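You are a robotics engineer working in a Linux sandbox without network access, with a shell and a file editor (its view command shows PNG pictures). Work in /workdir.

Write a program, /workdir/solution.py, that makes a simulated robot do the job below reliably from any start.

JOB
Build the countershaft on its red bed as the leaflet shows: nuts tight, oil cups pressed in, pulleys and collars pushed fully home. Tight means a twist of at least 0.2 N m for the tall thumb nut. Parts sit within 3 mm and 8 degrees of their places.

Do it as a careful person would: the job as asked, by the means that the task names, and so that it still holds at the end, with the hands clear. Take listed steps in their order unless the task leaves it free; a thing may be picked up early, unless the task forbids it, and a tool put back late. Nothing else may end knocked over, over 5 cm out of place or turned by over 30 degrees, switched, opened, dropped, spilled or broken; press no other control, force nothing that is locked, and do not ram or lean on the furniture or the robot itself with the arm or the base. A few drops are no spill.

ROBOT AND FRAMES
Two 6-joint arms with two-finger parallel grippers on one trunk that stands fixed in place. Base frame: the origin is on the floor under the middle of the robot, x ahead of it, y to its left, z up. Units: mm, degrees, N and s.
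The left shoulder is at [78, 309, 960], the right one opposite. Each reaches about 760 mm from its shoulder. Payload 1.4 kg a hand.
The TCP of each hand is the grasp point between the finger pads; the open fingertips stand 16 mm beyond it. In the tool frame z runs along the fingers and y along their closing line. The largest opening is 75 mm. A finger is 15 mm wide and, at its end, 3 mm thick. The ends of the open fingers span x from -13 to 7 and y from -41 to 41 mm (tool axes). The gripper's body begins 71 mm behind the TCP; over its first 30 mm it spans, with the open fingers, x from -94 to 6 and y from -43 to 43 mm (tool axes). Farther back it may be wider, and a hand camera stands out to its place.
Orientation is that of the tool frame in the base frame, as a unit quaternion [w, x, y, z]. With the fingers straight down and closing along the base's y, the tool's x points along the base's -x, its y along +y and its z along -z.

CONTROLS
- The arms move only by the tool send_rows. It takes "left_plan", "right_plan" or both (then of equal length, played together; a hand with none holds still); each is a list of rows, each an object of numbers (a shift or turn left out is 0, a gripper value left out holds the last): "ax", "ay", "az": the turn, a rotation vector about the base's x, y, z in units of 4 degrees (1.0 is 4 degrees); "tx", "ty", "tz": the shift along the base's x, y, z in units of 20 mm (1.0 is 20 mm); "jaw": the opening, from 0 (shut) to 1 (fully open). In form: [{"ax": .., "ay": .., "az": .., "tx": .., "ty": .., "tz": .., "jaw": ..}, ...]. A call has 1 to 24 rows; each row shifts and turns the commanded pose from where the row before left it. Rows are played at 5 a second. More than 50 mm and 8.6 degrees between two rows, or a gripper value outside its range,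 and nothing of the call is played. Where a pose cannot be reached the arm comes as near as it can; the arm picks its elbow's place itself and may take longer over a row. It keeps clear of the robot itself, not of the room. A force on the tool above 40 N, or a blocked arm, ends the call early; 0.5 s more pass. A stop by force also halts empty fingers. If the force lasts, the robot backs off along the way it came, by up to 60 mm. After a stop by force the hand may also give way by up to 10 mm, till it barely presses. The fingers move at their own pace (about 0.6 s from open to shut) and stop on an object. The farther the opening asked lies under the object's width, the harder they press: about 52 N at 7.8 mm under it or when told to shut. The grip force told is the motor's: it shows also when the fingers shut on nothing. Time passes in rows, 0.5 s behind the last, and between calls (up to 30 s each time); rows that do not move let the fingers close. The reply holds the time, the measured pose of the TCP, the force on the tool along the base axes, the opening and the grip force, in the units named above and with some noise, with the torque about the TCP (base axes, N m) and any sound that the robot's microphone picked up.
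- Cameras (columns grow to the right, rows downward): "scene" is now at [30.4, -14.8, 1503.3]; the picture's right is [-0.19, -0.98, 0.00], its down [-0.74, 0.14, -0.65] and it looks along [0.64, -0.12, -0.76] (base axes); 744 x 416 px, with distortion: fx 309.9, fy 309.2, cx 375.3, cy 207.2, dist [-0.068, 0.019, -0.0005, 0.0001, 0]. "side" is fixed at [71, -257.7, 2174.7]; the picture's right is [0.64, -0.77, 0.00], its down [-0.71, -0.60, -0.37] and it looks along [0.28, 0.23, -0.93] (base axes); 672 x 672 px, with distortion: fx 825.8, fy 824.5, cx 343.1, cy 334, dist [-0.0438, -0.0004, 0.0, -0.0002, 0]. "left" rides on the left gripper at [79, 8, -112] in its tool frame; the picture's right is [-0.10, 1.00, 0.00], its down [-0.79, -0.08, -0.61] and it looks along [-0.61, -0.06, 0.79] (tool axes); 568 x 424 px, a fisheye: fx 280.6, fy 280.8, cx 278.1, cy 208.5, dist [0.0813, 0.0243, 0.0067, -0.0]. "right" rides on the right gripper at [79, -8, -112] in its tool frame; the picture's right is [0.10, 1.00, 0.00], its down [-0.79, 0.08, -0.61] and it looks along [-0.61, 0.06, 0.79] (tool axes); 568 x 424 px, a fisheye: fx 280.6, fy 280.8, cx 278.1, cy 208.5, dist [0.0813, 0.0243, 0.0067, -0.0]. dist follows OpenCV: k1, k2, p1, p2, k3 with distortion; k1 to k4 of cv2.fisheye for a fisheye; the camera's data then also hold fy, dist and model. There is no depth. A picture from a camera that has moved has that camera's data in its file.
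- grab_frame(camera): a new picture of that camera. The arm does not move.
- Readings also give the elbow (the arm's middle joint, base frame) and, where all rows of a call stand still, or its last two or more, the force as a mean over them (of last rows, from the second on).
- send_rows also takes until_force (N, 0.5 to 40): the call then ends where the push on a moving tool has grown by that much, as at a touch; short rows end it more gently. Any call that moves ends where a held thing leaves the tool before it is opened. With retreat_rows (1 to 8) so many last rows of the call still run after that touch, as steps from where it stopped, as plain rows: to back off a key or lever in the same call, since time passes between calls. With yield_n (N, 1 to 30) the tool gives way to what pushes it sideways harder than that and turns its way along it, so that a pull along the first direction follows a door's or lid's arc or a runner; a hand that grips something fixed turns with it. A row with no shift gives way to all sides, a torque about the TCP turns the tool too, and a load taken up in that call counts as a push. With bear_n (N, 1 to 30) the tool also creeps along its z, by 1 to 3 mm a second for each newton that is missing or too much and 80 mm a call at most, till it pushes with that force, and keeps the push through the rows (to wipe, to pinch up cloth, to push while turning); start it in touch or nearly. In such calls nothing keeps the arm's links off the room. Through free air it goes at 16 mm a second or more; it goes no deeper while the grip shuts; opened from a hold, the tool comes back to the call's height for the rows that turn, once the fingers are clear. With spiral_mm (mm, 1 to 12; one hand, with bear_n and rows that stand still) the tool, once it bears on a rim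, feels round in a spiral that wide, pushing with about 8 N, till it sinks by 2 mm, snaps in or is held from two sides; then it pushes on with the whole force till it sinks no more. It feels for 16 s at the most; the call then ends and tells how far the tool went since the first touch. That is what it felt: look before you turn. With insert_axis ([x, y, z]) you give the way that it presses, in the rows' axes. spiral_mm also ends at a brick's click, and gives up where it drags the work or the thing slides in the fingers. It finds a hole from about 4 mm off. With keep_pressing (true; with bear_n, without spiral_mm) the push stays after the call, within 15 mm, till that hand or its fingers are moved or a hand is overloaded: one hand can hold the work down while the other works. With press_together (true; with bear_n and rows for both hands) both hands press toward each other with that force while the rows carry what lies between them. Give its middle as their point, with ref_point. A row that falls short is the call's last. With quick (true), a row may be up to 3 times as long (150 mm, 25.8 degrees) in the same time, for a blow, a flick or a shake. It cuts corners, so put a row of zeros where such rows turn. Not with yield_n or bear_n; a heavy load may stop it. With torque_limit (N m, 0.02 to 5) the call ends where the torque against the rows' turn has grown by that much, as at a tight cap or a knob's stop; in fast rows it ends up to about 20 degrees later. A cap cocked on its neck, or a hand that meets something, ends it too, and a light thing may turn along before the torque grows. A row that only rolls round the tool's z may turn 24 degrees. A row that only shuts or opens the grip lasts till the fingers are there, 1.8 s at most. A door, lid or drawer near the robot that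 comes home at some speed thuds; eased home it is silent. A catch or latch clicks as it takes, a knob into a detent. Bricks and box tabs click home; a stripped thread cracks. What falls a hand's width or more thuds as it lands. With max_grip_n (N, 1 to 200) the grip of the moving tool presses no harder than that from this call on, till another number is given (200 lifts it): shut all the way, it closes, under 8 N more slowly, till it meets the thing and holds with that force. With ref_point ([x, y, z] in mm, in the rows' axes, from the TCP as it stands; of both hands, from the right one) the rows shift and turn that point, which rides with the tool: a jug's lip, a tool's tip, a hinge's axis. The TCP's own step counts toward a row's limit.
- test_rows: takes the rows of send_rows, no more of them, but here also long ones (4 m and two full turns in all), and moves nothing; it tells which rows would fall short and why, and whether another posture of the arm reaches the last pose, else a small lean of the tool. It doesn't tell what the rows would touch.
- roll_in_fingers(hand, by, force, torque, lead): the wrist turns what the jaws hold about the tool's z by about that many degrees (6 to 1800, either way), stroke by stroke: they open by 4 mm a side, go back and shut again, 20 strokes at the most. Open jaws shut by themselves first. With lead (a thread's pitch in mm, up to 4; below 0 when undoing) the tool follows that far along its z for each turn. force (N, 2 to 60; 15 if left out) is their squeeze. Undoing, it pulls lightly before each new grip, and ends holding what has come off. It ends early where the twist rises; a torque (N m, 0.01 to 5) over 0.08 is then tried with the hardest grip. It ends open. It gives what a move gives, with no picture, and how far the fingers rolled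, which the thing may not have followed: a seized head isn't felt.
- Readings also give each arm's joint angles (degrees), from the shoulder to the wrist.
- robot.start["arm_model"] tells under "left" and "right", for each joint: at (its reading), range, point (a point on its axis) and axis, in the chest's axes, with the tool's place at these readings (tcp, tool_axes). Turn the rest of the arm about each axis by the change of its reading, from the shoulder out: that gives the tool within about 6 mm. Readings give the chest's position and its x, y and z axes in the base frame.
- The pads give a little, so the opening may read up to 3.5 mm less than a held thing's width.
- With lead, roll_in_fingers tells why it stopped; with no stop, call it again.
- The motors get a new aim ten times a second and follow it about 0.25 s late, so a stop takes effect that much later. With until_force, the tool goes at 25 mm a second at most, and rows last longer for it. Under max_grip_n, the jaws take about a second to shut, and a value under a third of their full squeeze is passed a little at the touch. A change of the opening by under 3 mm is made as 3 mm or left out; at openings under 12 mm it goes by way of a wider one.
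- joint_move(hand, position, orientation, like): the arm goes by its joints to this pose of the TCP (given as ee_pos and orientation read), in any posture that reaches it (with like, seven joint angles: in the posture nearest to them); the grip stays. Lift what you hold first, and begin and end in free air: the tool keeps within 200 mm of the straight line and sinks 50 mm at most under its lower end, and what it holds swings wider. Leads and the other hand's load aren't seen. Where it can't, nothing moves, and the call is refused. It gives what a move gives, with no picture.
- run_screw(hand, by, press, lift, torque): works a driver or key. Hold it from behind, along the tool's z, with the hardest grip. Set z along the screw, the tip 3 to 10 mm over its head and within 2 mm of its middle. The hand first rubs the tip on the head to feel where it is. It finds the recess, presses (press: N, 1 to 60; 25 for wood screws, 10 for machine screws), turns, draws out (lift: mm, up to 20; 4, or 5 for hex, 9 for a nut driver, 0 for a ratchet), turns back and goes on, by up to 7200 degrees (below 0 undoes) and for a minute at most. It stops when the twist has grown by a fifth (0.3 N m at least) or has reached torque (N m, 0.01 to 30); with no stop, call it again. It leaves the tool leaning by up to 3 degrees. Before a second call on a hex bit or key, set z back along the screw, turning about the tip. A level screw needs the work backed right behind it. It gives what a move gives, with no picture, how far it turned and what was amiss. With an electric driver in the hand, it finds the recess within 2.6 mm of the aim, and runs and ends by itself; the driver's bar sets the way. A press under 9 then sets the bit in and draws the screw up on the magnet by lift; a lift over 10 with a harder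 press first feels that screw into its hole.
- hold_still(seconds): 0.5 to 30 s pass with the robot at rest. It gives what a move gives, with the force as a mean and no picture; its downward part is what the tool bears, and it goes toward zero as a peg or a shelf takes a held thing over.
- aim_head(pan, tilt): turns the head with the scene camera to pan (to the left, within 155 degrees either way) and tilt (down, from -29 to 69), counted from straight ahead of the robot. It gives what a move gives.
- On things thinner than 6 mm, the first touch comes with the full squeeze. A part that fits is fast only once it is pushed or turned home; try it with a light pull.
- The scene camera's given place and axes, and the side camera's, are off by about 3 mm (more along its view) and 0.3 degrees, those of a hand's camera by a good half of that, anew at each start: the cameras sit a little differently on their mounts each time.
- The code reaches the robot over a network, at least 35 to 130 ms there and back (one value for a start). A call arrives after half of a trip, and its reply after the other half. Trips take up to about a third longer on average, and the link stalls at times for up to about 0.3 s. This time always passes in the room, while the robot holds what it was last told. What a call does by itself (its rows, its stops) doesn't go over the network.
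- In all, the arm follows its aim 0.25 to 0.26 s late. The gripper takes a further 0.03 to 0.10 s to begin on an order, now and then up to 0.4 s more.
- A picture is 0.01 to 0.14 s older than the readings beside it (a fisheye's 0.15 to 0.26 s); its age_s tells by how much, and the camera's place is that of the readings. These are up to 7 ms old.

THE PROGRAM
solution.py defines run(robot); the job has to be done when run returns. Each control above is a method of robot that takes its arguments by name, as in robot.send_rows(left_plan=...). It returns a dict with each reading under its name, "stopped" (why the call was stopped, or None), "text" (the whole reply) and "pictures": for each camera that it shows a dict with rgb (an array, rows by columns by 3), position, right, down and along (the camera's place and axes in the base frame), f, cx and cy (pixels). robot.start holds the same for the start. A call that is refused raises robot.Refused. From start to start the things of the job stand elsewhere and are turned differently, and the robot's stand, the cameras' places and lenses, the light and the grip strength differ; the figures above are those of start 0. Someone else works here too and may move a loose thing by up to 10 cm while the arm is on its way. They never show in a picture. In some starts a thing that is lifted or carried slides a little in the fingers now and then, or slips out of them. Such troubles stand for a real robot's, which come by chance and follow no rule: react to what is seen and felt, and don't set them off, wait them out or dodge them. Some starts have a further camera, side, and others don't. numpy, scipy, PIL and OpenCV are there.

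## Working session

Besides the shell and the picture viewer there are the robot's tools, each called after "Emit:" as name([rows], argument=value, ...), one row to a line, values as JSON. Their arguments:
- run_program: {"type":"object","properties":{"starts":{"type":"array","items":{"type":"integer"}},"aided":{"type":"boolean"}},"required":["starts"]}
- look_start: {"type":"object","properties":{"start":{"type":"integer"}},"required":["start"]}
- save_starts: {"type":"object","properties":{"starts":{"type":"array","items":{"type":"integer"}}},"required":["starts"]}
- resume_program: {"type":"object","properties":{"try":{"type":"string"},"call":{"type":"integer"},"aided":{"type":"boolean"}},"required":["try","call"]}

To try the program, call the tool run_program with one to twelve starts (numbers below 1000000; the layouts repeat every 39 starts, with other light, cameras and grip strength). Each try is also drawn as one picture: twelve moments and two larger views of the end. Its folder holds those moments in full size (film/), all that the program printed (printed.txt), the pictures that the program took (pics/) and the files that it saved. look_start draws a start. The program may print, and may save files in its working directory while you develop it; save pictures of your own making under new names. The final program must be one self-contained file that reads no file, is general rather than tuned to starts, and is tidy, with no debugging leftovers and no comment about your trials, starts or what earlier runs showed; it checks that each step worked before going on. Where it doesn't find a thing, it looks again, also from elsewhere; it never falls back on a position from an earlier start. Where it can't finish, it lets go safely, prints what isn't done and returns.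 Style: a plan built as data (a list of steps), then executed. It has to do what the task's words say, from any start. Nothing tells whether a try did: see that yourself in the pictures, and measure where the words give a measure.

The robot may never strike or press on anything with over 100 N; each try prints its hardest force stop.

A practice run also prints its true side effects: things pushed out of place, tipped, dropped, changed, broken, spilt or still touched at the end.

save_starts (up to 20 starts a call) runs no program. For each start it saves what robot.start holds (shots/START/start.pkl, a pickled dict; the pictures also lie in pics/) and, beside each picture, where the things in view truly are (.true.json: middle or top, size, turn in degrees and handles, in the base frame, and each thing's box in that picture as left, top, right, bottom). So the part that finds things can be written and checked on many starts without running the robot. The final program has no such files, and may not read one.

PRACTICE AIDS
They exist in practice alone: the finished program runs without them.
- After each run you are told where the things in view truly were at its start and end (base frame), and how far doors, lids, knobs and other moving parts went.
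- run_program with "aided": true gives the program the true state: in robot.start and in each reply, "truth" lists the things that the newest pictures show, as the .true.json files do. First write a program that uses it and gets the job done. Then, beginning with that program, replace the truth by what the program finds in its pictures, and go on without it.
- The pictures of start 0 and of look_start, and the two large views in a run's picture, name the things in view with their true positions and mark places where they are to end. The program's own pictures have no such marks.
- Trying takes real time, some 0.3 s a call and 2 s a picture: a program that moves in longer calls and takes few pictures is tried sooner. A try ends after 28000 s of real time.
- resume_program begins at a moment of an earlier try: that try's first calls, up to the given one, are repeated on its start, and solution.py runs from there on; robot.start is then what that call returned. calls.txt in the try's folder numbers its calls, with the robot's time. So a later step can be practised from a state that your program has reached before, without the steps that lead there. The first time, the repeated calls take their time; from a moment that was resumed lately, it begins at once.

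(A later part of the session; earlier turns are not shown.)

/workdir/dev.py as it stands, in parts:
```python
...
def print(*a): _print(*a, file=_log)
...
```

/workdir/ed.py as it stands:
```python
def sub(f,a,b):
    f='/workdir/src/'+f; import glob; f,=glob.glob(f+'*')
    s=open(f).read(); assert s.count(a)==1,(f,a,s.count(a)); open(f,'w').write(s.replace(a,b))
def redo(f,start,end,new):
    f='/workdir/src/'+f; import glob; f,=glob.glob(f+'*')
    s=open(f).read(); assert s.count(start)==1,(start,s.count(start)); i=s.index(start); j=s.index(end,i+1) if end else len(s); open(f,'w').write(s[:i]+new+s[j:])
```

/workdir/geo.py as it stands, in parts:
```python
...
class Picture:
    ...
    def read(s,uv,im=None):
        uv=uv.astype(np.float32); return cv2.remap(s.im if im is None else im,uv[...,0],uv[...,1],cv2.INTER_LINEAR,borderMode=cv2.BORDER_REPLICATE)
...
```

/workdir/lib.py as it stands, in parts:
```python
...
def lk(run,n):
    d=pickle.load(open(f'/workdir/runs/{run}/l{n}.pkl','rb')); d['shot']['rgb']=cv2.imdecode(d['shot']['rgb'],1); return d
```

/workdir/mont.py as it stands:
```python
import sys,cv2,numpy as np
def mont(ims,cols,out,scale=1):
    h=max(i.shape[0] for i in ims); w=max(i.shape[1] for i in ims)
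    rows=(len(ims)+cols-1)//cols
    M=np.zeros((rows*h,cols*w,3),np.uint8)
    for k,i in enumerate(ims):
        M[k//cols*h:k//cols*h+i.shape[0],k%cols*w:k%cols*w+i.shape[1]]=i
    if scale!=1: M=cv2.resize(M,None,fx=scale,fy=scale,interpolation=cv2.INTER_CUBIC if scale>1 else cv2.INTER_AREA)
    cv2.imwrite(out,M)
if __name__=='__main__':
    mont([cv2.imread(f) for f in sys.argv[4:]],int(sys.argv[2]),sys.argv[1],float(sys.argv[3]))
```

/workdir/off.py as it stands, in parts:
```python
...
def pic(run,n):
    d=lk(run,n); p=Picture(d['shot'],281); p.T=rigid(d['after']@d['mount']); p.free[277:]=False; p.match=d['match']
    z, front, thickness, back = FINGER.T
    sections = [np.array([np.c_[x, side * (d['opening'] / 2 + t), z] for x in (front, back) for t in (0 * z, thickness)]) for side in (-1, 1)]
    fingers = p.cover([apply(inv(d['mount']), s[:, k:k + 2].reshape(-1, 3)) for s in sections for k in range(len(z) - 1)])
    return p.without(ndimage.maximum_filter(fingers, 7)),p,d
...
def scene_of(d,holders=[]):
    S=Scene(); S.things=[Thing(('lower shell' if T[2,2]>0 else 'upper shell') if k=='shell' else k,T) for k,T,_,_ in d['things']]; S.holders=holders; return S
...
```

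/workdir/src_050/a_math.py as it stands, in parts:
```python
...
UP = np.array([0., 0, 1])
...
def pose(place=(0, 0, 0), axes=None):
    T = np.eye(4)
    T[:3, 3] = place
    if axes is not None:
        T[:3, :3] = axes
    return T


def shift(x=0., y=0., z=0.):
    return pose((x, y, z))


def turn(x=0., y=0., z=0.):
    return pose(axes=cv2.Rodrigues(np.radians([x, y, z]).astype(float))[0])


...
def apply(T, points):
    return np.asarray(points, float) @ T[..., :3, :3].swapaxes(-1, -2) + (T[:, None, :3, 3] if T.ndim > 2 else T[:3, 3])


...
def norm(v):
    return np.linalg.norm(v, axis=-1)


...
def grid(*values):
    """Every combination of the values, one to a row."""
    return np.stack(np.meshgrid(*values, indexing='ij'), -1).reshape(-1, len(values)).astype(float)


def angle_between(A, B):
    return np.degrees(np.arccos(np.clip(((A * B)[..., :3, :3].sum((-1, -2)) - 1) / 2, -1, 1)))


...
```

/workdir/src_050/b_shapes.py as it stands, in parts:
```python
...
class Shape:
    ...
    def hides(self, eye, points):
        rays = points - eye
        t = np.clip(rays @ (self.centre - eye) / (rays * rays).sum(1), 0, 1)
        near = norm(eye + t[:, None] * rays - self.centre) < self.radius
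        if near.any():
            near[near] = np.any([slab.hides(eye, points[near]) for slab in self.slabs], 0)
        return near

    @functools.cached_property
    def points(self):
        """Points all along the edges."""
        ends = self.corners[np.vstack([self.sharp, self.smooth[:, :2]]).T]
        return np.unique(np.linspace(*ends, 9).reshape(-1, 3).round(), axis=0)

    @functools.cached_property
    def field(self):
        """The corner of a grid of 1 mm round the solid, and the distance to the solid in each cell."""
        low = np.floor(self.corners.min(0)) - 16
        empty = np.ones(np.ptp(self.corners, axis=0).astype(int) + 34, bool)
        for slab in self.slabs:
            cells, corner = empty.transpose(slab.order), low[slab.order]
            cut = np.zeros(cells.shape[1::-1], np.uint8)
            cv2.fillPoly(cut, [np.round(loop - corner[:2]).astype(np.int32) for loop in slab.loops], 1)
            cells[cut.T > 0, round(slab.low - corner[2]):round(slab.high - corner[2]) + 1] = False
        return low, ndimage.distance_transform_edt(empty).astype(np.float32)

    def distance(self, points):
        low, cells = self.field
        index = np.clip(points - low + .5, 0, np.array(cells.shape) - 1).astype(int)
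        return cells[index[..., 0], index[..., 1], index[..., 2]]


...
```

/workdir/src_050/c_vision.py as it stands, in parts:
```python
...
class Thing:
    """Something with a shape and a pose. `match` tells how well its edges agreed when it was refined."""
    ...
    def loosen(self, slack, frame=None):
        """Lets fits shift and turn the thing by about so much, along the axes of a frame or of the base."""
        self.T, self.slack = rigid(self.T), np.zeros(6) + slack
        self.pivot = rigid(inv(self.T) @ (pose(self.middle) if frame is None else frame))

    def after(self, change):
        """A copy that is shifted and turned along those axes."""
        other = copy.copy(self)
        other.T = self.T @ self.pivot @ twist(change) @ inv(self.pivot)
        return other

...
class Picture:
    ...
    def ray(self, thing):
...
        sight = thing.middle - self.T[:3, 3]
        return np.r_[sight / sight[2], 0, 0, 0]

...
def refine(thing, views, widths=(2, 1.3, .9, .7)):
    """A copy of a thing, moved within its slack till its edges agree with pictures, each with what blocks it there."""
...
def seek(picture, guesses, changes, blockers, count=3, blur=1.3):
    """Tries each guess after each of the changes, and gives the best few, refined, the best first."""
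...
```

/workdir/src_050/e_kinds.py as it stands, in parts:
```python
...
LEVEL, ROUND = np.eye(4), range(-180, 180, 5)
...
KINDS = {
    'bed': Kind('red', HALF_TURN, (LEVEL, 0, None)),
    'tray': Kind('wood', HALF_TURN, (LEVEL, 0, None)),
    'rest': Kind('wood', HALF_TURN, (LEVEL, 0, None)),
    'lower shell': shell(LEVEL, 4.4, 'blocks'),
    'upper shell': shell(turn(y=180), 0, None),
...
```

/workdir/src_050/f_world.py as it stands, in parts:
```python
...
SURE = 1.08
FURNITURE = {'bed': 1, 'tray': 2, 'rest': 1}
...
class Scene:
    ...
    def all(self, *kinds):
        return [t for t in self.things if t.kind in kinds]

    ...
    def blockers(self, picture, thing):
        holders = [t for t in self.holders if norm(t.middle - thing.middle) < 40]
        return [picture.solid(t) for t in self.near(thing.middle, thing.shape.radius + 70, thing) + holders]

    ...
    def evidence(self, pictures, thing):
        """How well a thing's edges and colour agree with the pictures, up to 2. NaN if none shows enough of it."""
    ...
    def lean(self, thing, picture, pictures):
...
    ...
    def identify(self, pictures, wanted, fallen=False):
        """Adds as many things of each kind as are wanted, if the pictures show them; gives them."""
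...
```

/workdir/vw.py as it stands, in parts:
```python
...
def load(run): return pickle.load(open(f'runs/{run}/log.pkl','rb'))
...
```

View /workdir/v/m.jpg

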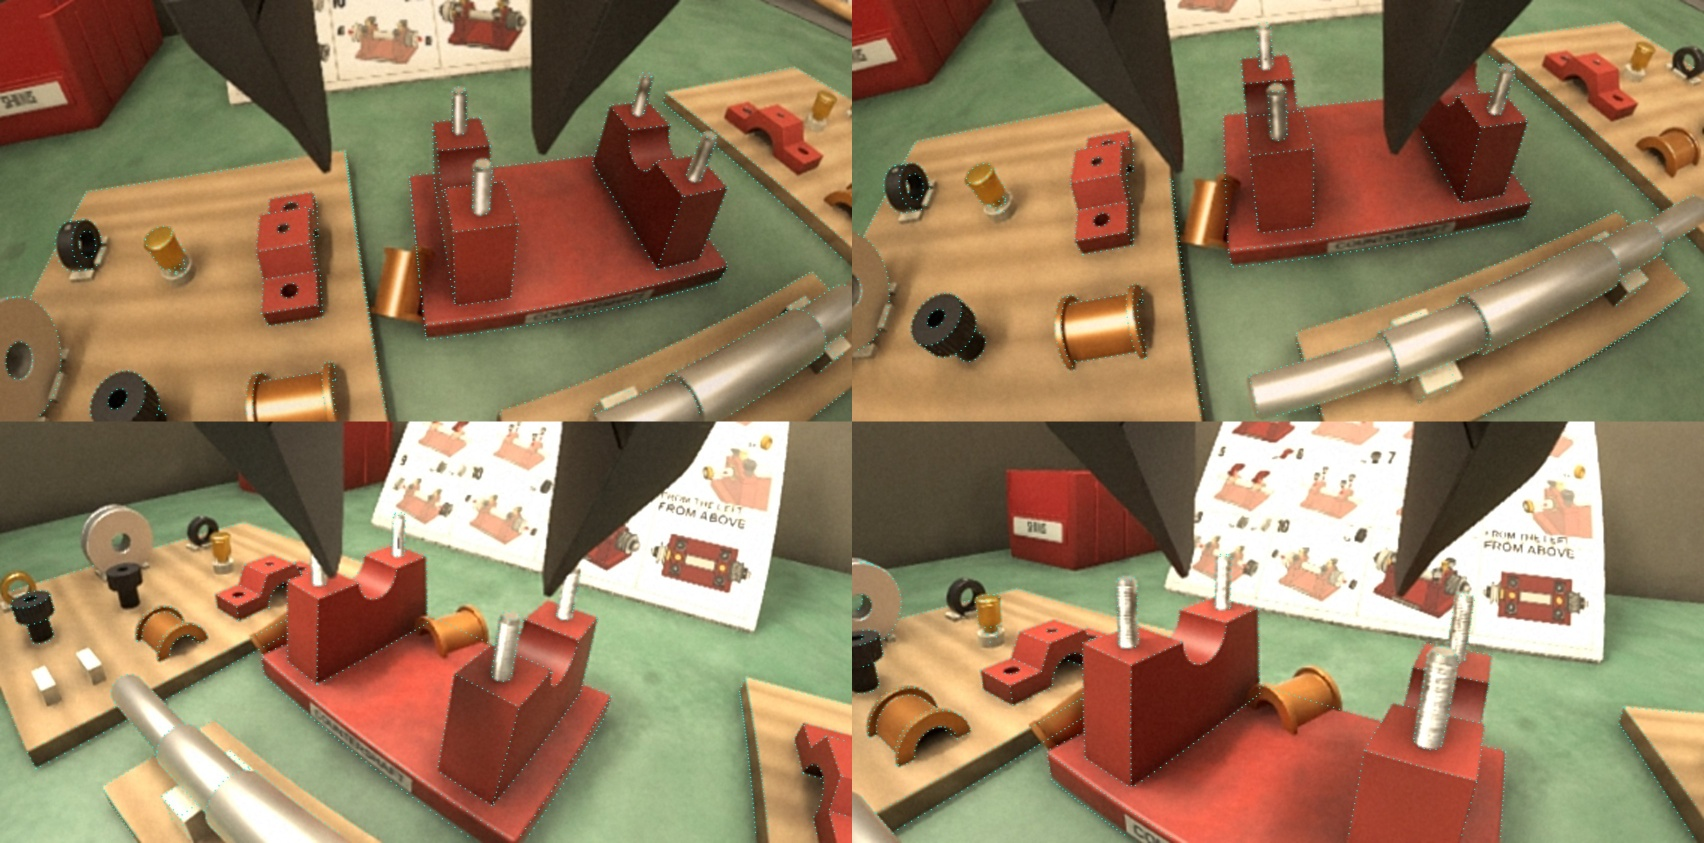

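```bash
cd /workdir && sed -n '1,/^class Bench/p' src/f_world.py; sed -n '1,24p;76,98p' src/e_kinds.py; grep "cand lower" runs/050_start31/log.txt | head -20 | cut -c1-100
```

```text
# ---------------------------------------------------------------- the bench as it is known

NEW, STILL, CAMERA = (1.5, 1.5, 0, 0, 0, .7), (.15, .15, 0, 0, 0, .1), (2, 2, 2, .6, .6, .6)  # slacks
SURE = 1.08
FURNITURE = {'bed': 1, 'tray': 2, 'rest': 1}
WORK_AREA = (395, 795), (-420, 500)


class Relief:
    """How high things stand over the bench, with a margin round them."""
    CORNER, SIZE = np.array([300, -620]), (1300, 600)

    def __init__(self, things, margin=0):
        heights = np.full(self.SIZE, BENCH, np.float32)
        faces = [face for t in things for slab in t.shape.slabs for face in slab.faces(t.T)]
        for corners in sorted(faces, key=lambda c: c[:, 2].max()):
            cv2.fillConvexPoly(heights, np.round(corners[:, :2] - self.CORNER).astype(np.int32), corners[:, 2].max())
        self.heights = cv2.dilate(heights, cv2.getStructuringElement(cv2.MORPH_ELLIPSE, (2 * margin + 1,) * 2))

    def under(self, points):
        u, v = np.clip(np.round(points[..., :2] - self.CORNER), 0, np.array(self.SIZE[::-1]) - 1).astype(int).T
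        return self.heights[v, u].T

    def chart(self, step):
        """The points of the work area, by x and y."""
        x, y = (np.arange(*limits, step) for limits in WORK_AREA)
        flat = grid(x, y)
        return np.c_[flat, self.under(flat)].reshape(len(x), len(y), 3)


class Scene:
    """The things on the bench, and how to find them in pictures."""

    def __init__(self):
        self.things, self.holders, self.sure = [], [], SURE

    def all(self, *kinds):
        return [t for t in self.things if t.kind in kinds]

    def near(self, point, reach, without=None):
        return [t for t in self.things if t is not without and norm(t.middle - point) < t.shape.radius + reach]

    def blockers(self, picture, thing):
        holders = [t for t in self.holders if norm(t.middle - thing.middle) < 40]
        return [picture.solid(t) for t in self.near(thing.middle, thing.shape.radius + 70, thing) + holders]

    def distance(self, points, without=None):
        """How far points are from the bench's top and the things on it, up to 15."""
        near = np.maximum(points[..., 2] - BENCH, BENCH_EDGE - points[..., 0]).clip(max=15)
        for thing in self.things + self.holders:
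            if thing is not without:
                corners = apply(thing.T, thing.shape.corners)
                close = ((points > corners.min(0) - 15) & (points < corners.max(0) + 15)).all(-1)
                near[close] = np.minimum(near[close], thing.shape.distance(apply(inv(thing.T), points[close])))
        return near

    def colour(self, picture, kind, without=None):
        """How likely each pixel shows a kind's material, and where none of the other things is in the way."""
        material = KINDS[kind].material
        others = [t for t in self.things if t is not without and (t.kind not in FURNITURE or KINDS[t.kind].material == material)]
        clear = picture.free & picture.bench & ~picture.silhouette(others)
        return picture.stuff(material) * clear, clear

    def evidence(self, pictures, thing):
        """How well a thing's edges and colour agree with the pictures, up to 2. NaN if none shows enough of it."""
        scores, sizes = [], []
        for picture in pictures:
            if picture.free[picture.spots(apply(thing.T, thing.shape.corners))].mean() > .7:
                trial = refine(Thing(thing.kind, thing.T, (1, 1, 0, 0, 0, 1)), [(picture, self.blockers(picture, thing))], (1.5, 1, .7))
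                own, (colour, clear) = picture.silhouette([trial]), self.colour(picture, thing.kind, thing)
                if clear[own].sum() > .6 * own.sum() + 30:
                    around = ndimage.maximum_filter(own, 13)
                    scores.append(trial.match + 2 * colour[own].sum() / (clear[own].sum() + colour[around].sum()))
                    sizes.append(own.sum())
        return np.average(scores, weights=sizes) - .04 / len(scores) if scores else np.nan

    def detect(self, picture, kind, ways):
        """Things of a kind that a picture may show besides the known ones, lying in one of the ways given."""
        radius, size = SHAPES[kind].radius, np.ptp(SHAPES[kind].corners, axis=0).min()
        relief = Relief([] if kind in FURNITURE else self.all(*FURNITURE))
        ground = relief.chart(3)
        far = norm(ground - picture.T[:3, 3])
        shown = self.colour(picture, kind)[0][picture.spots(ground.reshape(-1, 3) + min(.7 * size, 25) * UP)]
        density = ndimage.gaussian_filter(shown.reshape(far.shape), radius / 8)
        peaks = (density == ndimage.maximum_filter(density, int(radius / 2))) & (density > .06) & (far < 300 + 12 * radius * (radius > 50))
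        span = np.linspace(-1, 1, 21) * (6 + radius / 2.4)
        changes = grid(span, span, [0], [0], [0], np.linspace(-6, 6, 3 if radius < 50 else 5))
        fine = changes / (4 if radius > 50 else 1)
        for spot, (axes, lift, holder) in itertools.product(ground[peaks][np.argsort(-density[peaks])[:5]], ways):
            things = [Thing(kind, shift(*spot) @ yaw @ standing(kind, axes, lift), (2, 2, 0, 0, 0, 4), holder)
                      for yaw in headings(kind, axes, 15)]
            blockers = self.blockers(picture, things[0])
            if radius > 50:
                blur = max(1.3, round(.06 * span[-1] * picture.focal[0] / norm(spot - picture.T[:3, 3])))
                things = seek(picture, things, changes, blockers, 3, blur)
            for thing in seek(picture, things, fine, blockers, 2):
                rise = relief.under(thing.middle) - spot[2]
                yield seek(picture, [thing.after(picture.ray(thing) * rise)], fine / 2, blockers)[0] if 1 < abs(rise) < 30 else thing

    def candidates(self, picture, kinds, fallen):
        """What a picture may show of some kinds, laid out or else fallen in any way; the likeliest first."""
        found = [(self.evidence([picture], thing), thing) for kind in kinds for thing in
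                 self.detect(picture, kind, [KINDS[kind].kit] + [(axes, 0, None) for axes, _ in KINDS[kind].rests if fallen])]
        return [thing for _, thing in sorted((f for f in found if f[0] > self.sure - .2 * fallen), key=lambda f: -f[0])]

    def lean(self, thing, picture, pictures):
        """A thing from one picture at the slant that all of them show best, resting on what is under it."""
        relief, views, guesses = Relief(self.all(*FURNITURE)), [(p, self.blockers(p, thing)) for p in pictures], []
        for x, y in grid((-22, 0, 22), (-22, 0, 22)):
            guess = thing.after([0, 0, 0, x, y, 0])
            for widths in ((4, 3), (3, 2), (1.3, .9, .7)):
                points = apply(guess.T, guess.shape.points)
                guess.loosen((2, 2, .2, 8, 8, 8))
                guess = refine(guess.after(picture.ray(guess) * np.percentile(relief.under(points) - points[:, 2], 99)), views, widths)
            guesses.append(guess)
        return max(guesses, key=lambda t: t.match)

    def identify(self, pictures, wanted, fallen=False):
        """Adds as many things of each kind as are wanted, if the pictures show them; gives them."""
        found = []
        for picture in pictures:
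            things = self.candidates(picture, wanted, fallen)
            found += [(0, t) for t in things] + [(.07, self.lean(t, picture, pictures)) for t in things[:8 * fallen]]
        scores = np.nan_to_num([self.evidence(pictures, thing) - doubt for doubt, thing in found])
        added, wanted = [], collections.Counter(wanted)
        for k in np.argsort(-scores):
            thing = found[k][1]
            alone = all(t.shape.distance(apply(inv(t.T), thing.middle)) > 5 and norm(t.middle - thing.middle) > 18 for t in added)
            if alone or fallen and (scores > scores[k]).sum() < 5: print('    cand', thing.kind, round(scores[k], 2), thing.middle.round(1), thing.T[2, :3], found[k][0], 'taken' * bool(alone and scores[k] > self.sure and wanted[thing.kind]))  #D
            if scores[k] > self.sure and wanted[thing.kind] and alone:
                wanted[thing.kind] -= 1
                thing.loosen(NEW)
                added.append(thing)
        self.things += added
        return added


class Bench(Scene):


# ---------------------------------------------------------------- how the parts lie and how they are held

# `twins` turn a thing into itself. `kit` lists how it is laid out: its attitude, its height over the ground and
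# what holds it there. `rests` list how else it may lie: its attitude, and the turns from there at which it may
# be let go to end up so.
Kind = collections.namedtuple('Kind', 'material twins kit weight holds rests', defaults=(0, (), ()))
Hold = collections.namedtuple('Hold', 'cost width T')
LEVEL, ROUND = np.eye(4), range(-180, 180, 5)


def about(axis, angles):
    return np.array([turn(**{axis: a}) for a in angles])


def pinch(point, axes, short=0.):
    """The tool's pose with its fingertips so far short of a point."""
    return shift(*point) @ axes @ shift(z=-TIP - short)


def fan(width, point, short, cost=0., tilts=ROUND, yaw=0.):
    """Holds that lean more or less about the closing line."""
    return [Hold(cost, width, pinch(point, aim(t, yaw), short)) for t in tilts]
                  [(LEVEL, [])]),
    'nut': stem('black', .4, 24.6, 23, 'peg', 0, 73.4),
    'oil cup': stem('brass', .2, 16.5, 20, 'socket', 2, 80),
    'spacer': ring('spacer', 'brass', .3, None),
    'collar': ring('collar', 'black', .5, 11.),
    'vee pulley': ring('vee pulley', 'steel', 2.5, 13.),
    'flanged pulley': ring('flanged pulley', 'steel', 3.2, 13.),
}


def standing(kind, axes, lift=0.):
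    """The pose of a thing in an attitude with its middle over the origin and its lowest point at a height."""
    x, y, _ = apply(axes, SHAPES[kind].centre)
    return shift(-x, -y, lift - apply(axes, SHAPES[kind].corners)[:, 2].min()) @ axes


def headings(kind, axes, step):
    """The turns about the upright that make a thing in an attitude look different."""
    turns = []
    for yaw in about('z', np.arange(-90, 270, step)):
        if all(angle_between(yaw @ axes, other @ axes @ KINDS[kind].twins).min() > 6 for other in turns):
            turns.append(yaw)
    return turns
    cand lower shell 1.5 [466.5 211.8 764.7] [ 0. -0.  1.] 0 taken
    cand lower shell 1.34 [ 466.6 -151.6  764.7] [0. 0. 1.] 0 taken
    cand lower shell 0.81 [582.8 159.4 753.1] [-0.  0.  1.] 0 
    cand lower shell 0.77 [587.1 148.  748.7] [ 0. -0.  1.] 0 
    cand lower shell 0.75 [571.1 167.5 765.5] [0.11 0.74 0.66] 0.07 
    cand lower shell 0.73 [575.1 165.5 773.3] [-0.39  0.86  0.34] 0.07 
    cand lower shell 0.69 [591.9 152.1 757.4] [0. 1. 0.] 0 
    cand lower shell 0.66 [572.9 160.3 768.2] [0.58 0.36 0.73] 0.07 
    cand lower shell 1.01 [577.3 165.  767.5] [ 0.36 -0.66  0.66] 0.07 
    cand lower shell 0.99 [575.2 166.  766.9] [0.3  0.59 0.75] 0.07 
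    cand lower shell 0.94 [591.9 152.1 757.4] [0. 1. 0.] 0 
    cand lower shell 0.91 [586.1 160.  763.8] [ 0.53  0.84 -0.07] 0.07 
    cand lower shell 0.88 [586.8 149.2 748.7] [0. 0. 1.] 0 
    cand lower shell 0.87 [582.8 159.4 753.1] [-0.  0.  1.] 0 
    cand lower shell 0.84 [587.6 155.5 757.4] [-0.  1.  0.] 0 
    cand lower shell 0.84 [581.8 163.4 764.4] [-0.5   0.71  0.49] 0.07 
    cand lower shell 0.93 [587.6 155.5 757.4] [-0.  1.  0.] 0 
    cand lower shell 0.93 [580.1 164.9 764.4] [-0.56  0.67  0.49] 0.07 
    cand lower shell 0.9 [597.7 149.1 748.8] [-0. -0. -1.] 0 
    cand lower shell 0.76 [586.7 160.1 759.6] [ 0.24  0.52 -0.82] 0.07 
```

```bash
cd /workdir && sed -n '1,/^def refine/p' src/c_vision.py
```

```text
# ---------------------------------------------------------------- fitting shapes to pictures

MATERIALS = {  # against the bench's top, in logarithms: red over green, green over blue, brightness; their spreads
    'green': ((.03, -.02, .03), (.07, .06, .35)),
    'wood': ((.39, .08, .05), (.05, .05, .35)),
    'red': ((.95, -.03, -.35), (.18, .08, .45)),
    'bronze': ((.62, .37, -.04), (.1, .13, .4)),
    'brass': ((.5, .64, -.2), (.09, .18, .35)),
    'black': ((.28, -.13, -.8), (.07, .08, .35)),
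    'steel': ((.26, -.1, .15), (.06, .08, .35)),
}


class Thing:
    """Something with a shape and a pose. `match` tells how well its edges agreed when it was refined."""

    def __init__(self, kind, T, slack=0, holder=None):
        self.kind, self.shape, self.T, self.holder = kind, SHAPES[kind], T, holder
        self.match = 0.
        self.loosen(slack)

    def loosen(self, slack, frame=None):
        """Lets fits shift and turn the thing by about so much, along the axes of a frame or of the base."""
        self.T, self.slack = rigid(self.T), np.zeros(6) + slack
        self.pivot = rigid(inv(self.T) @ (pose(self.middle) if frame is None else frame))

    def after(self, change):
        """A copy that is shifted and turned along those axes."""
        other = copy.copy(self)
        other.T = self.T @ self.pivot @ twist(change) @ inv(self.pivot)
        return other

    @property
    def middle(self):
        return apply(self.T, self.shape.centre)


class Picture:
    GAMMA = 2.2

    def __init__(self, shot, rows=None):
        self.rgb = shot['rgb'][:rows].astype(np.float32)
        self.T = rigid(pose(shot['position'], np.c_[shot['right'], shot['down'], shot['along']]))
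        self.focal = np.array([shot['f'], shot.get('fy', shot['f'])])
        self.middle = np.array([shot['cx'], shot['cy']])
        self.dist = np.r_[shot.get('dist', []), np.zeros(5)][:5]
        self.fisheye = shot.get('model') == 'fisheye'
        self.light = cv2.GaussianBlur(128 * (self.rgb / 128) ** self.GAMMA, (0, 0), .6)
        self.free = np.zeros(self.rgb.shape[:2], bool)
        self.free[4:-4, 4:-4] = True
        self.maps, self.match = {}, 0.

    def project(self, points):
        k = self.dist
        if self.fisheye:
            r = norm(points[:, :2]) + 1e-9
            angle = np.minimum(np.arctan2(r, points[:, 2]), 1.4)
            flat = points[:, :2] * (angle * np.polyval([k[3], k[2], k[1], k[0], 1], angle ** 2) / r)[:, None]
        else:
            x, y = (points[:, :2] / np.maximum(points[:, 2:], 1)).T
            q = np.minimum(x * x + y * y, 3)
            gain = np.polyval([k[4], k[1], k[0], 1], q)
            flat = np.c_[x * gain + 2 * k[2] * x * y + k[3] * (q + 2 * x * x),
                         y * gain + 2 * k[3] * x * y + k[2] * (q + 2 * y * y)]
        return flat * self.focal + self.middle

    def cells(self, pixels):
        """Rows and columns of the nearest pixels."""
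        return tuple(np.clip(pixels[..., k] + .5, 0, self.free.shape[1 - k] - 1).astype(int) for k in (1, 0))

    def spots(self, points):
        return self.cells(self.project(apply(inv(self.T), points)))

    def ray(self, thing):
        """The change that raises a thing by a mm along the line of sight."""
        sight = thing.middle - self.T[:3, 3]
        return np.r_[sight / sight[2], 0, 0, 0]

    def solid(self, thing):
        return thing.shape, inv(self.T) @ thing.T

    def cover(self, clouds):
        """Marks the pixels within the hull of each cloud of points."""
        marks = np.zeros(self.free.shape, np.uint8)
        for points in clouds:
            if points[:, 2].min() > 5:
                cv2.fillConvexPoly(marks, cv2.convexHull(np.round(self.project(points)).astype(np.int32)), 1)
        return marks > 0

    def silhouette(self, things):
        return self.cover([apply(M, slab.corners) for shape, M in map(self.solid, things) for slab in shape.slabs])

    def bench(self):
        """Marks the pixels that have the work area behind them."""
        tiles = grid(range(370, 790, 35), range(-470, 560, 35), [BENCH])[:, None] + grid((0, 35), (0, 35), [0])
        return self.cover(apply(inv(self.T), tiles))

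    def without(self, marks):
        other = copy.copy(self)
        other.free = self.free & ~marks
        return other

    def stuff(self, material):
        """For each pixel, how likely it shows a material."""
        if material not in self.maps:
            looks = np.log(cv2.GaussianBlur(self.rgb, (0, 0), .8) + 8) @ [[1, 0, 1 / 3], [-1, 1, 1 / 3], [0, -1, 1 / 3]]
            top = self.spots(grid(range(400, 800, 6), range(-450, 500, 6), [BENCH]))
            top = looks[top][self.free[top]]
            looks -= np.median(top[top[:, 0] <= np.percentile(top[:, 0], 20)], 0)
            odds = {name: (1 + (((looks - mean) / spread) ** 2).sum(2) / 6) ** -4.5 / np.prod(spread)
                    for name, (mean, spread) in MATERIALS.items()}
            total = sum(odds.values()) + 1
            self.maps.update({name: (o / total).astype(np.float32) for name, o in odds.items()})
        return self.maps[material]

    def edges(self, blur):
        """For eight directions, how clearly the colour steps that way."""
        if blur not in self.maps:
            gx, gy = (cv2.Sobel(self.light, cv2.CV_32F, k, 1 - k) / 8 for k in (1, 0))
            maps = np.array([((gx * np.cos(a) + gy * np.sin(a)) ** 2).sum(2) for a in np.arange(8) * np.pi / 8], np.float32)
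            self.maps[blur] = np.array([cv2.GaussianBlur(m, (0, 0), blur) for m in (maps - maps.mean(0)) / (maps.mean(0) + 30)])
        return self.maps[blur]

    def across(self, points, tangents):
        """Pixels of edge points, the edge's normal there, and pixels for a mm of shift."""
        pixels = self.project(points)
        rate = np.stack([self.project(points + .01 * e) - pixels for e in np.eye(3)], 2) / .01
        return pixels, unit(np.einsum('nij,nj->ni', rate, tangents))[:, ::-1] * [-1, 1], rate

    def scan(self, points, tangents, frame, changes, blur):
        """How well edge points lie on the picture's edges after each small shift and turn of a frame they ride on."""
        pixels, normals, rate = self.across(points, tangents)
        way = np.round(np.arctan2(normals[:, 1], normals[:, 0]) * 8 / np.pi).astype(int) % 8
        rates, scores = leverage(points, rate, frame).astype(np.float32), []
        for part in np.array_split(changes, 1 + len(changes) // 1000):
            cells = self.cells(pixels + np.tensordot(part.astype(np.float32), rates, (1, 2)))
            scores.append((self.edges(blur)[(way, *cells)] * self.free[cells]).sum(1))
        return np.concatenate(scores) / (len(points) + 10)

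    def steps(self, pixels, normals, reach, matt):
        """The strongest steps of colour along each normal: their offsets and strengths."""
        offsets = np.arange(-np.ceil(reach) - 1, np.ceil(reach) + 1.01, .5)
        line = pixels[:, None] + offsets[:, None] * normals[:, None]
        profile = sum(cv2.remap(self.light, (line + s * normals[:, None, ::-1] * [-1, 1]).astype(np.float32), None,
                                cv2.INTER_LINEAR, borderMode=cv2.BORDER_REPLICATE) for s in (-1.2, 0, 1.2)) / 3
        slope, level = profile[:, 2:] - profile[:, :-2], norm(profile).mean(1)[:, None] + 10
        step = np.hypot(norm(np.cross(slope, profile[:, 1:-1])) * 2 / level, norm(slope) * matt[:, None])
        step *= (200 / level) ** (1 - 1 / self.GAMMA)
        a, b, c = step[:, :-2], step[:, 1:-1], step[:, 2:]
        peak = np.where((b > a) & (b >= c), b, 0) ** 2
        at = offsets[2:-2] + .25 * np.clip((a - c) / np.minimum(a - 2 * b + c, -1e-6), -1, 1)
        best = np.argsort(-peak, 1)[:, :4]
        return np.take_along_axis(at, best, 1), np.take_along_axis(peak / (peak + 64), best, 1)

    def outline(self, shape, M, blockers=(), spacing=3.):
        """Points, tangents and mattness on the visible edges of a shape whose pose in the camera is M."""
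        edges, corners = shape.edges(inv(M)[:3, 3]), apply(M, shape.corners)
        ends = self.project(corners)[edges]
        lengths = norm(ends[:, 1] - ends[:, 0]) * (corners[edges, 2].max(1) > 5) + 1e-9
        total = np.cumsum(lengths)
        at = np.arange(spacing / 2, total[-1], spacing)
        k = np.searchsorted(total, at)
        a, b = edges[k].T
        tangents = corners[b] - corners[a]
        points = corners[b] - tangents * ((total[k] - at) / lengths[k])[:, None]
        matt = np.where(np.abs(a - b) > 1, shape.matt[a], np.maximum(shape.matt[a], .5))
        clear = self.free[self.cells(self.project(points))] & (points[:, 2] > 10)
        for other, N in [(shape, M), *blockers]:
            if clear.any():
                clear[clear] = ~other.hides(inv(N)[:3, 3], apply(inv(N), points[clear]))
        return points[clear], unit(tangents[clear]), matt[clear]


def leverage(points, rate, frame):
    """Pixels for each shift and turn of a frame that the points ride on."""
    arms = (points - frame[:3, 3])[:, None]
    return np.concatenate([rate @ frame[:3, :3], np.radians(np.cross(arms, rate)) @ frame[:3, :3]], 2)


def snap(rates, offsets, strengths, width, stiffness, drift):
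    """The change that draws samples onto nearby steps of colour, against a prior, and how each matches."""
    change = np.zeros(rates.shape[1])
    for _ in range(6):
        miss = offsets - (rates @ change)[:, None]
        pull = strengths * np.exp(-.5 * (miss / width) ** 2)
        weight = pull.sum(1) + .15
        normal = (rates.T * (1 - .15 / weight)) @ rates + np.diag(stiffness)
        change += np.linalg.solve(normal, rates.T @ ((pull * miss).sum(1) / weight) - stiffness * (change + drift))
    return change, pull.max(1)


def fit(picture, things, blockers, slack, widths=(3, 2, 1.3, .9, .7)):
    """Moves the camera and the things, each within its slack, till the edges agree; tells how well they do."""
    stiffness = 1 / np.maximum(np.concatenate([slack] + [t.slack for t in things]), 1e-3) ** 2
    drift = np.zeros(len(stiffness))
    for stage, width in enumerate(widths):
        solids = [picture.solid(t) for t in things]
        if stage % 2 == 0:
            drawn = solids
            outlines = [picture.outline(*s, [*solids[:k], *solids[k + 1:], *blockers]) for k, s in enumerate(solids)]
            owner = np.repeat(np.arange(len(things)), [len(o[0]) for o in outlines])
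            if not len(owner):
                return 0.
        points = np.vstack([apply(M @ inv(N), o[0]) for (_, M), (_, N), o in zip(solids, drawn, outlines)])
        pixels, normals, rate = picture.across(points, np.vstack([o[1] for o in outlines]))
        rate, rates = normals[:, None] @ rate, np.zeros((len(owner), len(things) + 1, 6))
        rates[:, 0] = -leverage(points, rate, np.eye(4))[:, 0]
        for k, thing in enumerate(things):
            rates[owner == k, k + 1] = leverage(points[owner == k], rate[owner == k], solids[k][1] @ thing.pivot)[:, 0]
        steps = picture.steps(pixels, normals, 2.5 * width, np.concatenate([o[2] for o in outlines]))
        change, match = snap(rates.reshape(len(owner), -1), *steps, width, stiffness, drift)
        drift += change
        picture.T = picture.T @ twist(change[:6])
        for k, thing in enumerate(things):
            thing.T = thing.after(change[6 * k + 6:6 * k + 12]).T
    return match.sum() / (len(match) + 5)


def refine(thing, views, widths=(2, 1.3, .9, .7)):
```

```bash
cd /workdir && cat x21.py; cat lib.py | head -30; cat > eps.py <<'E'
from off import *
import re,glob,builtins,os
NAME={'lower shell':'shell','upper shell':'shell','cap':'cap','shaft':'stepped','nut':'nut','oil cup':'oil cup','spacer':'spacer','collar':'collar','vee pulley':'vee','flanged pulley':'flanged'}
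def episodes(runs):
    for run in runs:
        L=open(f'runs/{run}/log.txt').read().split('\n'); looks=[]; seen=set(); pairs=[]
        for i,l in enumerate(L):
            m=re.match(r'  look (\d+)',l)
            if m: looks.append(int(m[1]))
            m=re.match(r'    cand ([a-z ]+) [\d.n]',l)
            if m and L[i-1].startswith('  look') and looks[-1]>14 and m[1] not in FURNITURE: pairs.append((looks[-2],looks[-1],m[1]))
        for a,b,kind in pairs:
            d=lk(run,b); S=scene_of(d); tr=d['truth']; kind='lower shell' if kind=='shell' else kind
            bed=[x for x in tr if 'bed' in x['name']]
            if not bed: continue
            off=S.all('bed')[0].middle-bed[0]['centre']
            xs=[x for x in tr if NAME[kind] in x['name'] and all(norm(t.middle-x['centre']-off)>7 for t in S.things if NAME.get(t.kind)==NAME[kind])]
            if len(xs)!=1: continue
            key=(kind,tuple(np.round(np.array(xs[0]['centre'])/6)))
            P=pic(run,b)[0]
            if key in seen or norm(P.T[:3,3]-xs[0]['centre'])>270: continue
            seen.add(key); yield run,a,b,kind,np.array(xs[0]['centre'])+off,xs[0]['tilt'],xs[0]['yaw']
if __name__=='__main__':
    E=list(episodes(sorted(os.path.basename(p) for p in glob.glob('runs/04[1-6]_*')+glob.glob('runs/05*') if os.path.exists(p+'/log.txt'))))
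    pickle.dump(E,open('eps.pkl','wb')); builtins.print(len(E),collections.Counter(e[3] for e in E))
    builtins.print([(e[3][:5],e[5]) for e in E if min(abs(e[5]-a) for a in (0,90,180))>5])
E
python3 eps.py
```

```text
# full plan with provoked drops (development only)
DROPS = 4
_travel = travel
def run(robot):
    b = setup(robot)
    rng = np.random.default_rng(int(abs(robot.start['left_ee_pos'][0]) * 10 + abs(robot.start['right_ee_pos'][1]) * 1000))
    chosen = set(rng.choice([k for k in range(18)], DROPS, replace=False).tolist()); _print('drops', sorted(chosen)); state = dict(armed=False)
    class R(Counted):
        def send_rows(s, **kw):
            (key, rows), = kw.items(); arm = b.arms[key[:-5]]
            way = np.cumsum([20 * np.hypot(r['tx'], r['ty']) for r in rows])
            if state['armed'] and arm.held and way[-1] > 60:
                state['armed'] = False; k = int(np.searchsorted(way, way[-1] * rng.uniform(.25, 1)))
                rows = [dict(r) for r in rows[:k + 2]]
                while len(rows) < k + 5: rows.append({'tx': 0.})
                rows[k]['jaw'] = min(1, (arm.opening + 14) / 75); rows[k + 2]['jaw'] = 0.
                reply = Counted.__getattr__(s, 'send_rows')(**{key: rows[:24]})
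                return dict(reply, stopped='DROPPED')
            return Counted.__getattr__(s, 'send_rows')(**kw)
    b.robot.__class__ = R
    for k, step in enumerate(PLAN):
        state['armed'] = k in chosen
        if not persist(b, step.name, lambda attempt: perform(b, step, attempt)):
            _print('GAVE UP', step.name)
            if k < 7: break
            persist(b, 'clear', lambda attempt: leave(b))
            for kind in missing(b).elements(): b.things.append(Thing(kind, shift(2000, 0, 0))); b.placed['x%d' % len(b.things)] = b.things[-1]
            if k > 12: break
        checkpoint(b, 's%d' % k)
    go(b, 0, 0)
TRIES = 5
import glob,pickle,json,sys
exec(''.join(open(f).read() for f in sorted(glob.glob('/workdir/src/[a-x]_*.py'))))
from mont import mont
np.set_printoptions(precision=2,suppress=True,linewidth=200)
def start(s): return pickle.load(open(f'/workdir/shots/{s}/start.pkl','rb'))
def toolpose(rd,h):
    o=rd[h+'_orientation']; return pose(rd[h+'_ee_pos'],Rotation.from_quat(list(o[1:])+[o[0]]).as_matrix())
def lk(run,n):
    d=pickle.load(open(f'/workdir/runs/{run}/l{n}.pkl','rb')); d['shot']['rgb']=cv2.imdecode(d['shot']['rgb'],1); return d
42 Counter({'lower shell': 15, 'cap': 8, 'spacer': 4, 'oil cup': 4, 'shaft': 3, 'nut': 3, 'upper shell': 3, 'collar': 1, 'vee pulley': 1})
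[('lower', 11), ('space', 64), ('lower', 154), ('lower', 11), ('lower', 11), ('lower', 11), ('shaft', 82), ('lower', 158), ('lower', 11), ('oil c', 118), ('shaft', 111), ('shaft', 8), ('upper', 11), ('lower', 23), ('lower', 11), ('lower', 11), ('lower', 11), ('colla', 6), ('vee p', 6), ('lower', 51)]
```

```bash
cd /workdir && cat > t63.py <<'E'
from eps import *
import lib,time,sys
lib.print=lambda *a:0
E=pickle.load(open('eps.pkl','rb'))
def one(i):
    run,a,b,kind,c,tilt,yaw=E[i]
    A=pic(run,a)[0]; B,_,d=pic(run,b); S=scene_of(d,ck(f'runs/{run}/stock.ck').holders); t0=time.time(); S.sure=.9 if len(sys.argv)>1 and sys.argv[1]=='low' else SURE
    r=S.identify([A,B],{kind:1},True); o='%2d %s %d %s tilt %d'%(i,run,b,kind,tilt)
    if r:
        t=r[0]; o+='  ev %.2f err %.1f tilt %.0f'%(S.evidence([A,B],t),norm(t.middle-c),np.degrees(np.arccos(t.T[2,2].clip(-1,1))))
    return o+'  %.0fs'%(time.time()-t0)
if __name__=='__main__':
    import multiprocessing as mp
    ids=[int(x) for x in sys.argv[2:]] or range(len(E))
    with mp.Pool(2) as p:
        for o in p.imap(one,ids): builtins.print(o)
E
OMP_NUM_THREADS=1 python3 t63.py
```

```text
 0 044_start57 51 cap tilt 0  ev 1.73 err 1.0 tilt 0  4s
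 1 044_start57 155 spacer tilt 2  ev 1.37 err 0.5 tilt 0  2s
 2 044_start57 160 spacer tilt 2  ev 1.36 err 1.1 tilt 0  2s
 3 045_start10 20 lower shell tilt 11  ev 1.58 err 0.7 tilt 12  7s
 4 045_start10 114 cap tilt 0  ev 1.71 err 1.7 tilt 0  7s
 5 045_start10 206 spacer tilt 64  ev 1.37 err 2.3 tilt 0  2s
 6 045_start13 20 lower shell tilt 154  ev 1.62 err 1.0 tilt 154  7s
 7 045_start13 33 lower shell tilt 175  ev 1.64 err 0.3 tilt 175  5s
 8 045_start13 40 lower shell tilt 11  ev 1.38 err 0.8 tilt 11  4s
 9 045_start13 76 cap tilt 0  ev 1.72 err 0.7 tilt 0  4s
10 045_start3 20 lower shell tilt 11  ev 1.48 err 0.4 tilt 11  6s
11 045_start3 50 lower shell tilt 11  ev 1.62 err 1.1 tilt 11  5s
12 045_start3 67 shaft tilt 82  ev 1.09 err 0.6 tilt 0  3s
13 045_start40 47 lower shell tilt 180  ev 1.67 err 1.5 tilt 180  6s
14 045_start40 79 nut tilt 90  ev 1.60 err 2.1 tilt 90  5s
15 045_start6 26 lower shell tilt 158  ev 1.52 err 0.3 tilt 158  4s
16 045_start6 33 lower shell tilt 11  ev 1.28 err 0.7 tilt 11  3s
17 045_start8 58 cap tilt 90  ev 1.70 err 0.3 tilt 90  5s
18 045_start8 80 cap tilt 0  ev 1.71 err 0.6 tilt 0  8s
19 045_start8 161 oil cup tilt 118  ev 1.39 err 0.8 tilt 118  3s
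20 045_start8 175 spacer tilt 90  ev 1.54 err 0.9 tilt 90  5s
21 045_start9 33 shaft tilt 111  2s
22 046_start16 17 oil cup tilt 0  ev 1.48 err 3.1 tilt 0  4s
23 046_start19 25 lower shell tilt 1  ev 1.62 err 0.3 tilt 0  6s
24 046_start19 38 shaft tilt 8  ev 1.27 err 0.9 tilt 0  3s
25 046_start19 84 nut tilt 0  ev 1.56 err 1.0 tilt 0  6s
26 046_start20 47 upper shell tilt 11  ev 1.52 err 0.5 tilt 11  4s
27 046_start20 60 upper shell tilt 90  ev 1.23 err 0.9 tilt 90  2s
28 046_start20 69 upper shell tilt 180  ev 1.54 err 0.5 tilt 180  6s
29 046_start21 41 lower shell tilt 23  ev 1.19 err 3.8 tilt 36  3s
30 046_start21 51 lower shell tilt 11  ev 1.48 err 1.6 tilt 13  5s
31 046_start21 64 lower shell tilt 11  ev 1.46 err 3.0 tilt 4  5s
32 046_start21 76 lower shell tilt 11  ev 1.48 err 0.6 tilt 11  5s
33 046_start21 112 cap tilt 0  ev 1.68 err 0.7 tilt 0  7s
34 046_start21 234 collar tilt 6  ev 1.37 err 0.7 tilt 0  2s
35 046_start23 158 vee pulley tilt 6  ev 1.30 err 3.1 tilt 0  4s
36 050_start31 23 lower shell tilt 51  2s
37 050_start32 59 cap tilt 0  ev 1.73 err 2.5 tilt 0  7s
38 050_start32 65 cap tilt 0  ev 1.71 err 1.0 tilt 0  8s
39 050_start32 138 oil cup tilt 180  ev 1.45 err 1.1 tilt 180  3s
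40 050_start32 159 oil cup tilt 87  ev 1.39 err 0.4 tilt 90  2s
41 050_start36 86 nut tilt 0  ev 1.57 err 0.3 tilt 0  5s
```

```bash
cd /workdir && sed -n '/^class Shape/,/^def block/p' src/b_shapes.py | head -60; grep -n "def angle_between" -A6 src/a_math.py
```

```text
class Shape:
    """A solid made of slabs, with the edges that a camera would see."""

    def __init__(self, slabs):
        self.slabs = slabs
        self.corners = np.vstack([s.corners for s in slabs])
        self.matt = np.concatenate([np.full(len(s.corners), s.matt) for s in slabs])
        sharp, smooth, first = [], [], 0
        for slab in slabs:
            for k, loop in enumerate(slab.loops):
                n = len(loop)
                here = first + np.arange(n)
                after, before = np.roll(here, -1), np.roll(here, 1)
                along = unit(np.roll(loop, -1, 0) - loop)
                soft = (along * np.roll(along, 1, 0)).sum(1) > .95
                for end, level in enumerate((slab.low, slab.high)):
                    goes_on = k and any(len(s.loops) > 1 and (s.high, s.low)[end] == level for s in slabs)
                    if slab.rims[end] and not goes_on:
                        sharp += zip(here + end * n, after + end * n)
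                sharp += zip(here[~soft], here[~soft] + n)
                if k == 0:
                    smooth += zip(here[soft], here[soft] + n, before[soft], after[soft])
                first += 2 * n
        once = {tuple(np.round((self.corners[a] + self.corners[b]) * 10)): (a, b) for a, b in sharp}
        self.sharp = np.array(list(once.values()))
        self.smooth = np.array(smooth, int).reshape(-1, 4)
        self.centre = (self.corners.min(0) + self.corners.max(0)) / 2
        self.radius = norm(self.corners - self.centre).max()

    def edges(self, eye):
        a, b, before, after = (self.corners[self.smooth[:, k]] for k in range(4))
        across = np.cross(b - a, eye - a)
        grazed = ((before - a) * across).sum(1) * ((after - a) * across).sum(1) > 0
        return np.vstack([self.sharp, self.smooth[grazed, :2]])

    def hides(self, eye, points):
        rays = points - eye
        t = np.clip(rays @ (self.centre - eye) / (rays * rays).sum(1), 0, 1)
        near = norm(eye + t[:, None] * rays - self.centre) < self.radius
        if near.any():
            near[near] = np.any([slab.hides(eye, points[near]) for slab in self.slabs], 0)
        return near

    def points(self):
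        """Points all along the edges."""
        ends = self.corners[np.vstack([self.sharp, self.smooth[:, :2]]).T]
        return np.unique(np.linspace(*ends, 9).reshape(-1, 3).round(), axis=0)

    def field(self):
        """The corner of a grid of 1 mm round the solid, and the distance to the solid in each cell."""
        low = np.floor(self.corners.min(0)) - 16
        empty = np.ones(np.ptp(self.corners, axis=0).astype(int) + 34, bool)
        for slab in self.slabs:
            cells, corner = empty.transpose(slab.order), low[slab.order]
            cut = np.zeros(cells.shape[1::-1], np.uint8)
            cv2.fillPoly(cut, [np.round(loop - corner[:2]).astype(np.int32) for loop in slab.loops], 1)
            cells[cut.T > 0, round(slab.low - corner[2]):round(slab.high - corner[2]) + 1] = False
        return low, ndimage.distance_transform_edt(empty).astype(np.float32)
106:def angle_between(A, B):
107-    return np.degrees(np.arccos(np.clip(((A * B)[..., :3, :3].sum((-1, -2)) - 1) / 2, -1, 1)))
108-
109-
110-class Chain:
111-    """The joints of one arm."""
112-    JOINTS = [0, 1, 3, 4, 5, 6]
```

```bash
cd /workdir && python3 - <<'E'
from ed import *
sub('e','''def headings(kind, axes, step):''','''@functools.cache
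def attitudes(kind):
    """Attitudes all round that make a thing look different."""
    left, kept = np.array([turn(z=z) @ turn(x=x) @ turn(y=y) for x, y, z in grid(range(-80, 81, 20), ROUND[::4], ROUND[::4])]), []
    while len(left):
        kept.append(left[0])
        left = left[angle_between(left[:, None], left[0] @ KINDS[kind].twins).min(1) > 15]
    return kept


def headings(kind, axes, step):''')
redo('f','    def lean(self','    def identify','''    def rested(self, thing, views):
        """A thing fitted to some views, and moved along the first one's line of sight till it rests on something."""
        for widths in ((4, 3), (3, 2), (1.3, .9, .7)):
            thing.loosen((2, 2, .2, 8, 8, 8))
            changes = np.arange(-20, 20, .5)[:, None] * views[0][0].ray(thing)
            points = apply(thing.T, thing.shape.corners) + changes[:, None, :3]
            sunk = (self.distance(points + .8 * UP) <= 0).sum(1)
            thing = refine(thing.after(changes[(sunk <= sunk.min() + 1).argmax()]), views, widths)
        return thing

    def tumbled(self, hint, pictures):
        """Things near a hint from the first of the pictures, in the attitudes that all of them show best."""
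        views, span = [(p, self.blockers(p, hint)) for p in pictures], np.arange(-12, 12.1, 1.5)
        guesses = [Thing(hint.kind, shift(*hint.middle) @ axes @ pose(-hint.shape.centre), (2, 2, .2, 8, 8, 8)) for axes in attitudes(hint.kind)]
        guesses = seek(pictures[0], guesses, grid(span, span, [0], [0], [0], [0]), [], 40, 2)[:15]
        return sorted((self.rested(guess, views) for guess in guesses), key=lambda t: -t.match)[:5]

''')
sub('f',"""[(.07, self.lean(t, picture, pictures)) for t in things[:8 * fallen]]""","""[(.07, t) for hint in things[:fallen] for t in self.tumbled(hint, sorted(pictures, key=lambda p: p is not picture))]""")
E
python3 - <<'E'
from lib import *
import time
for k in KINDS:
    t=time.time(); print(k,len(attitudes(k)),round(time.time()-t,1),end='; ')
E
OMP_NUM_THREADS=1 python3 t63.py n 3 5 6 7 15 19 21 29 31 35 36
```

```text
bed 1026 0.3; tray 1026 0.4; rest 1026 0.3; lower shell 1026 0.4; upper shell 1026 0.4; cap 1026 0.4; shaft 57 0.4; nut 128 0.3; oil cup 128 0.3; spacer 57 0.4; collar 57 0.4; vee pulley 57 0.4; flanged pulley 57 0.4;  3 045_start10 20 lower shell tilt 11  ev 1.59 err 1.0 tilt 11  11s
 5 045_start10 206 spacer tilt 64  ev 1.37 err 2.3 tilt 0  5s
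 6 045_start13 20 lower shell tilt 154  ev 1.61 err 1.3 tilt 154  10s
 7 045_start13 33 lower shell tilt 175  ev 1.61 err 1.1 tilt 175  10s
15 045_start6 26 lower shell tilt 158  ev 1.46 err 2.4 tilt 157  10s
19 045_start8 161 oil cup tilt 118  ev 1.30 err 4.7 tilt 124  6s
21 045_start9 33 shaft tilt 111  4s
29 046_start21 41 lower shell tilt 23  ev 1.23 err 3.8 tilt 40  10s
31 046_start21 64 lower shell tilt 11  ev 1.51 err 2.0 tilt 13  9s
35 046_start23 158 vee pulley tilt 6  ev 1.30 err 3.1 tilt 0  7s
36 050_start31 23 lower shell tilt 51  5s
```

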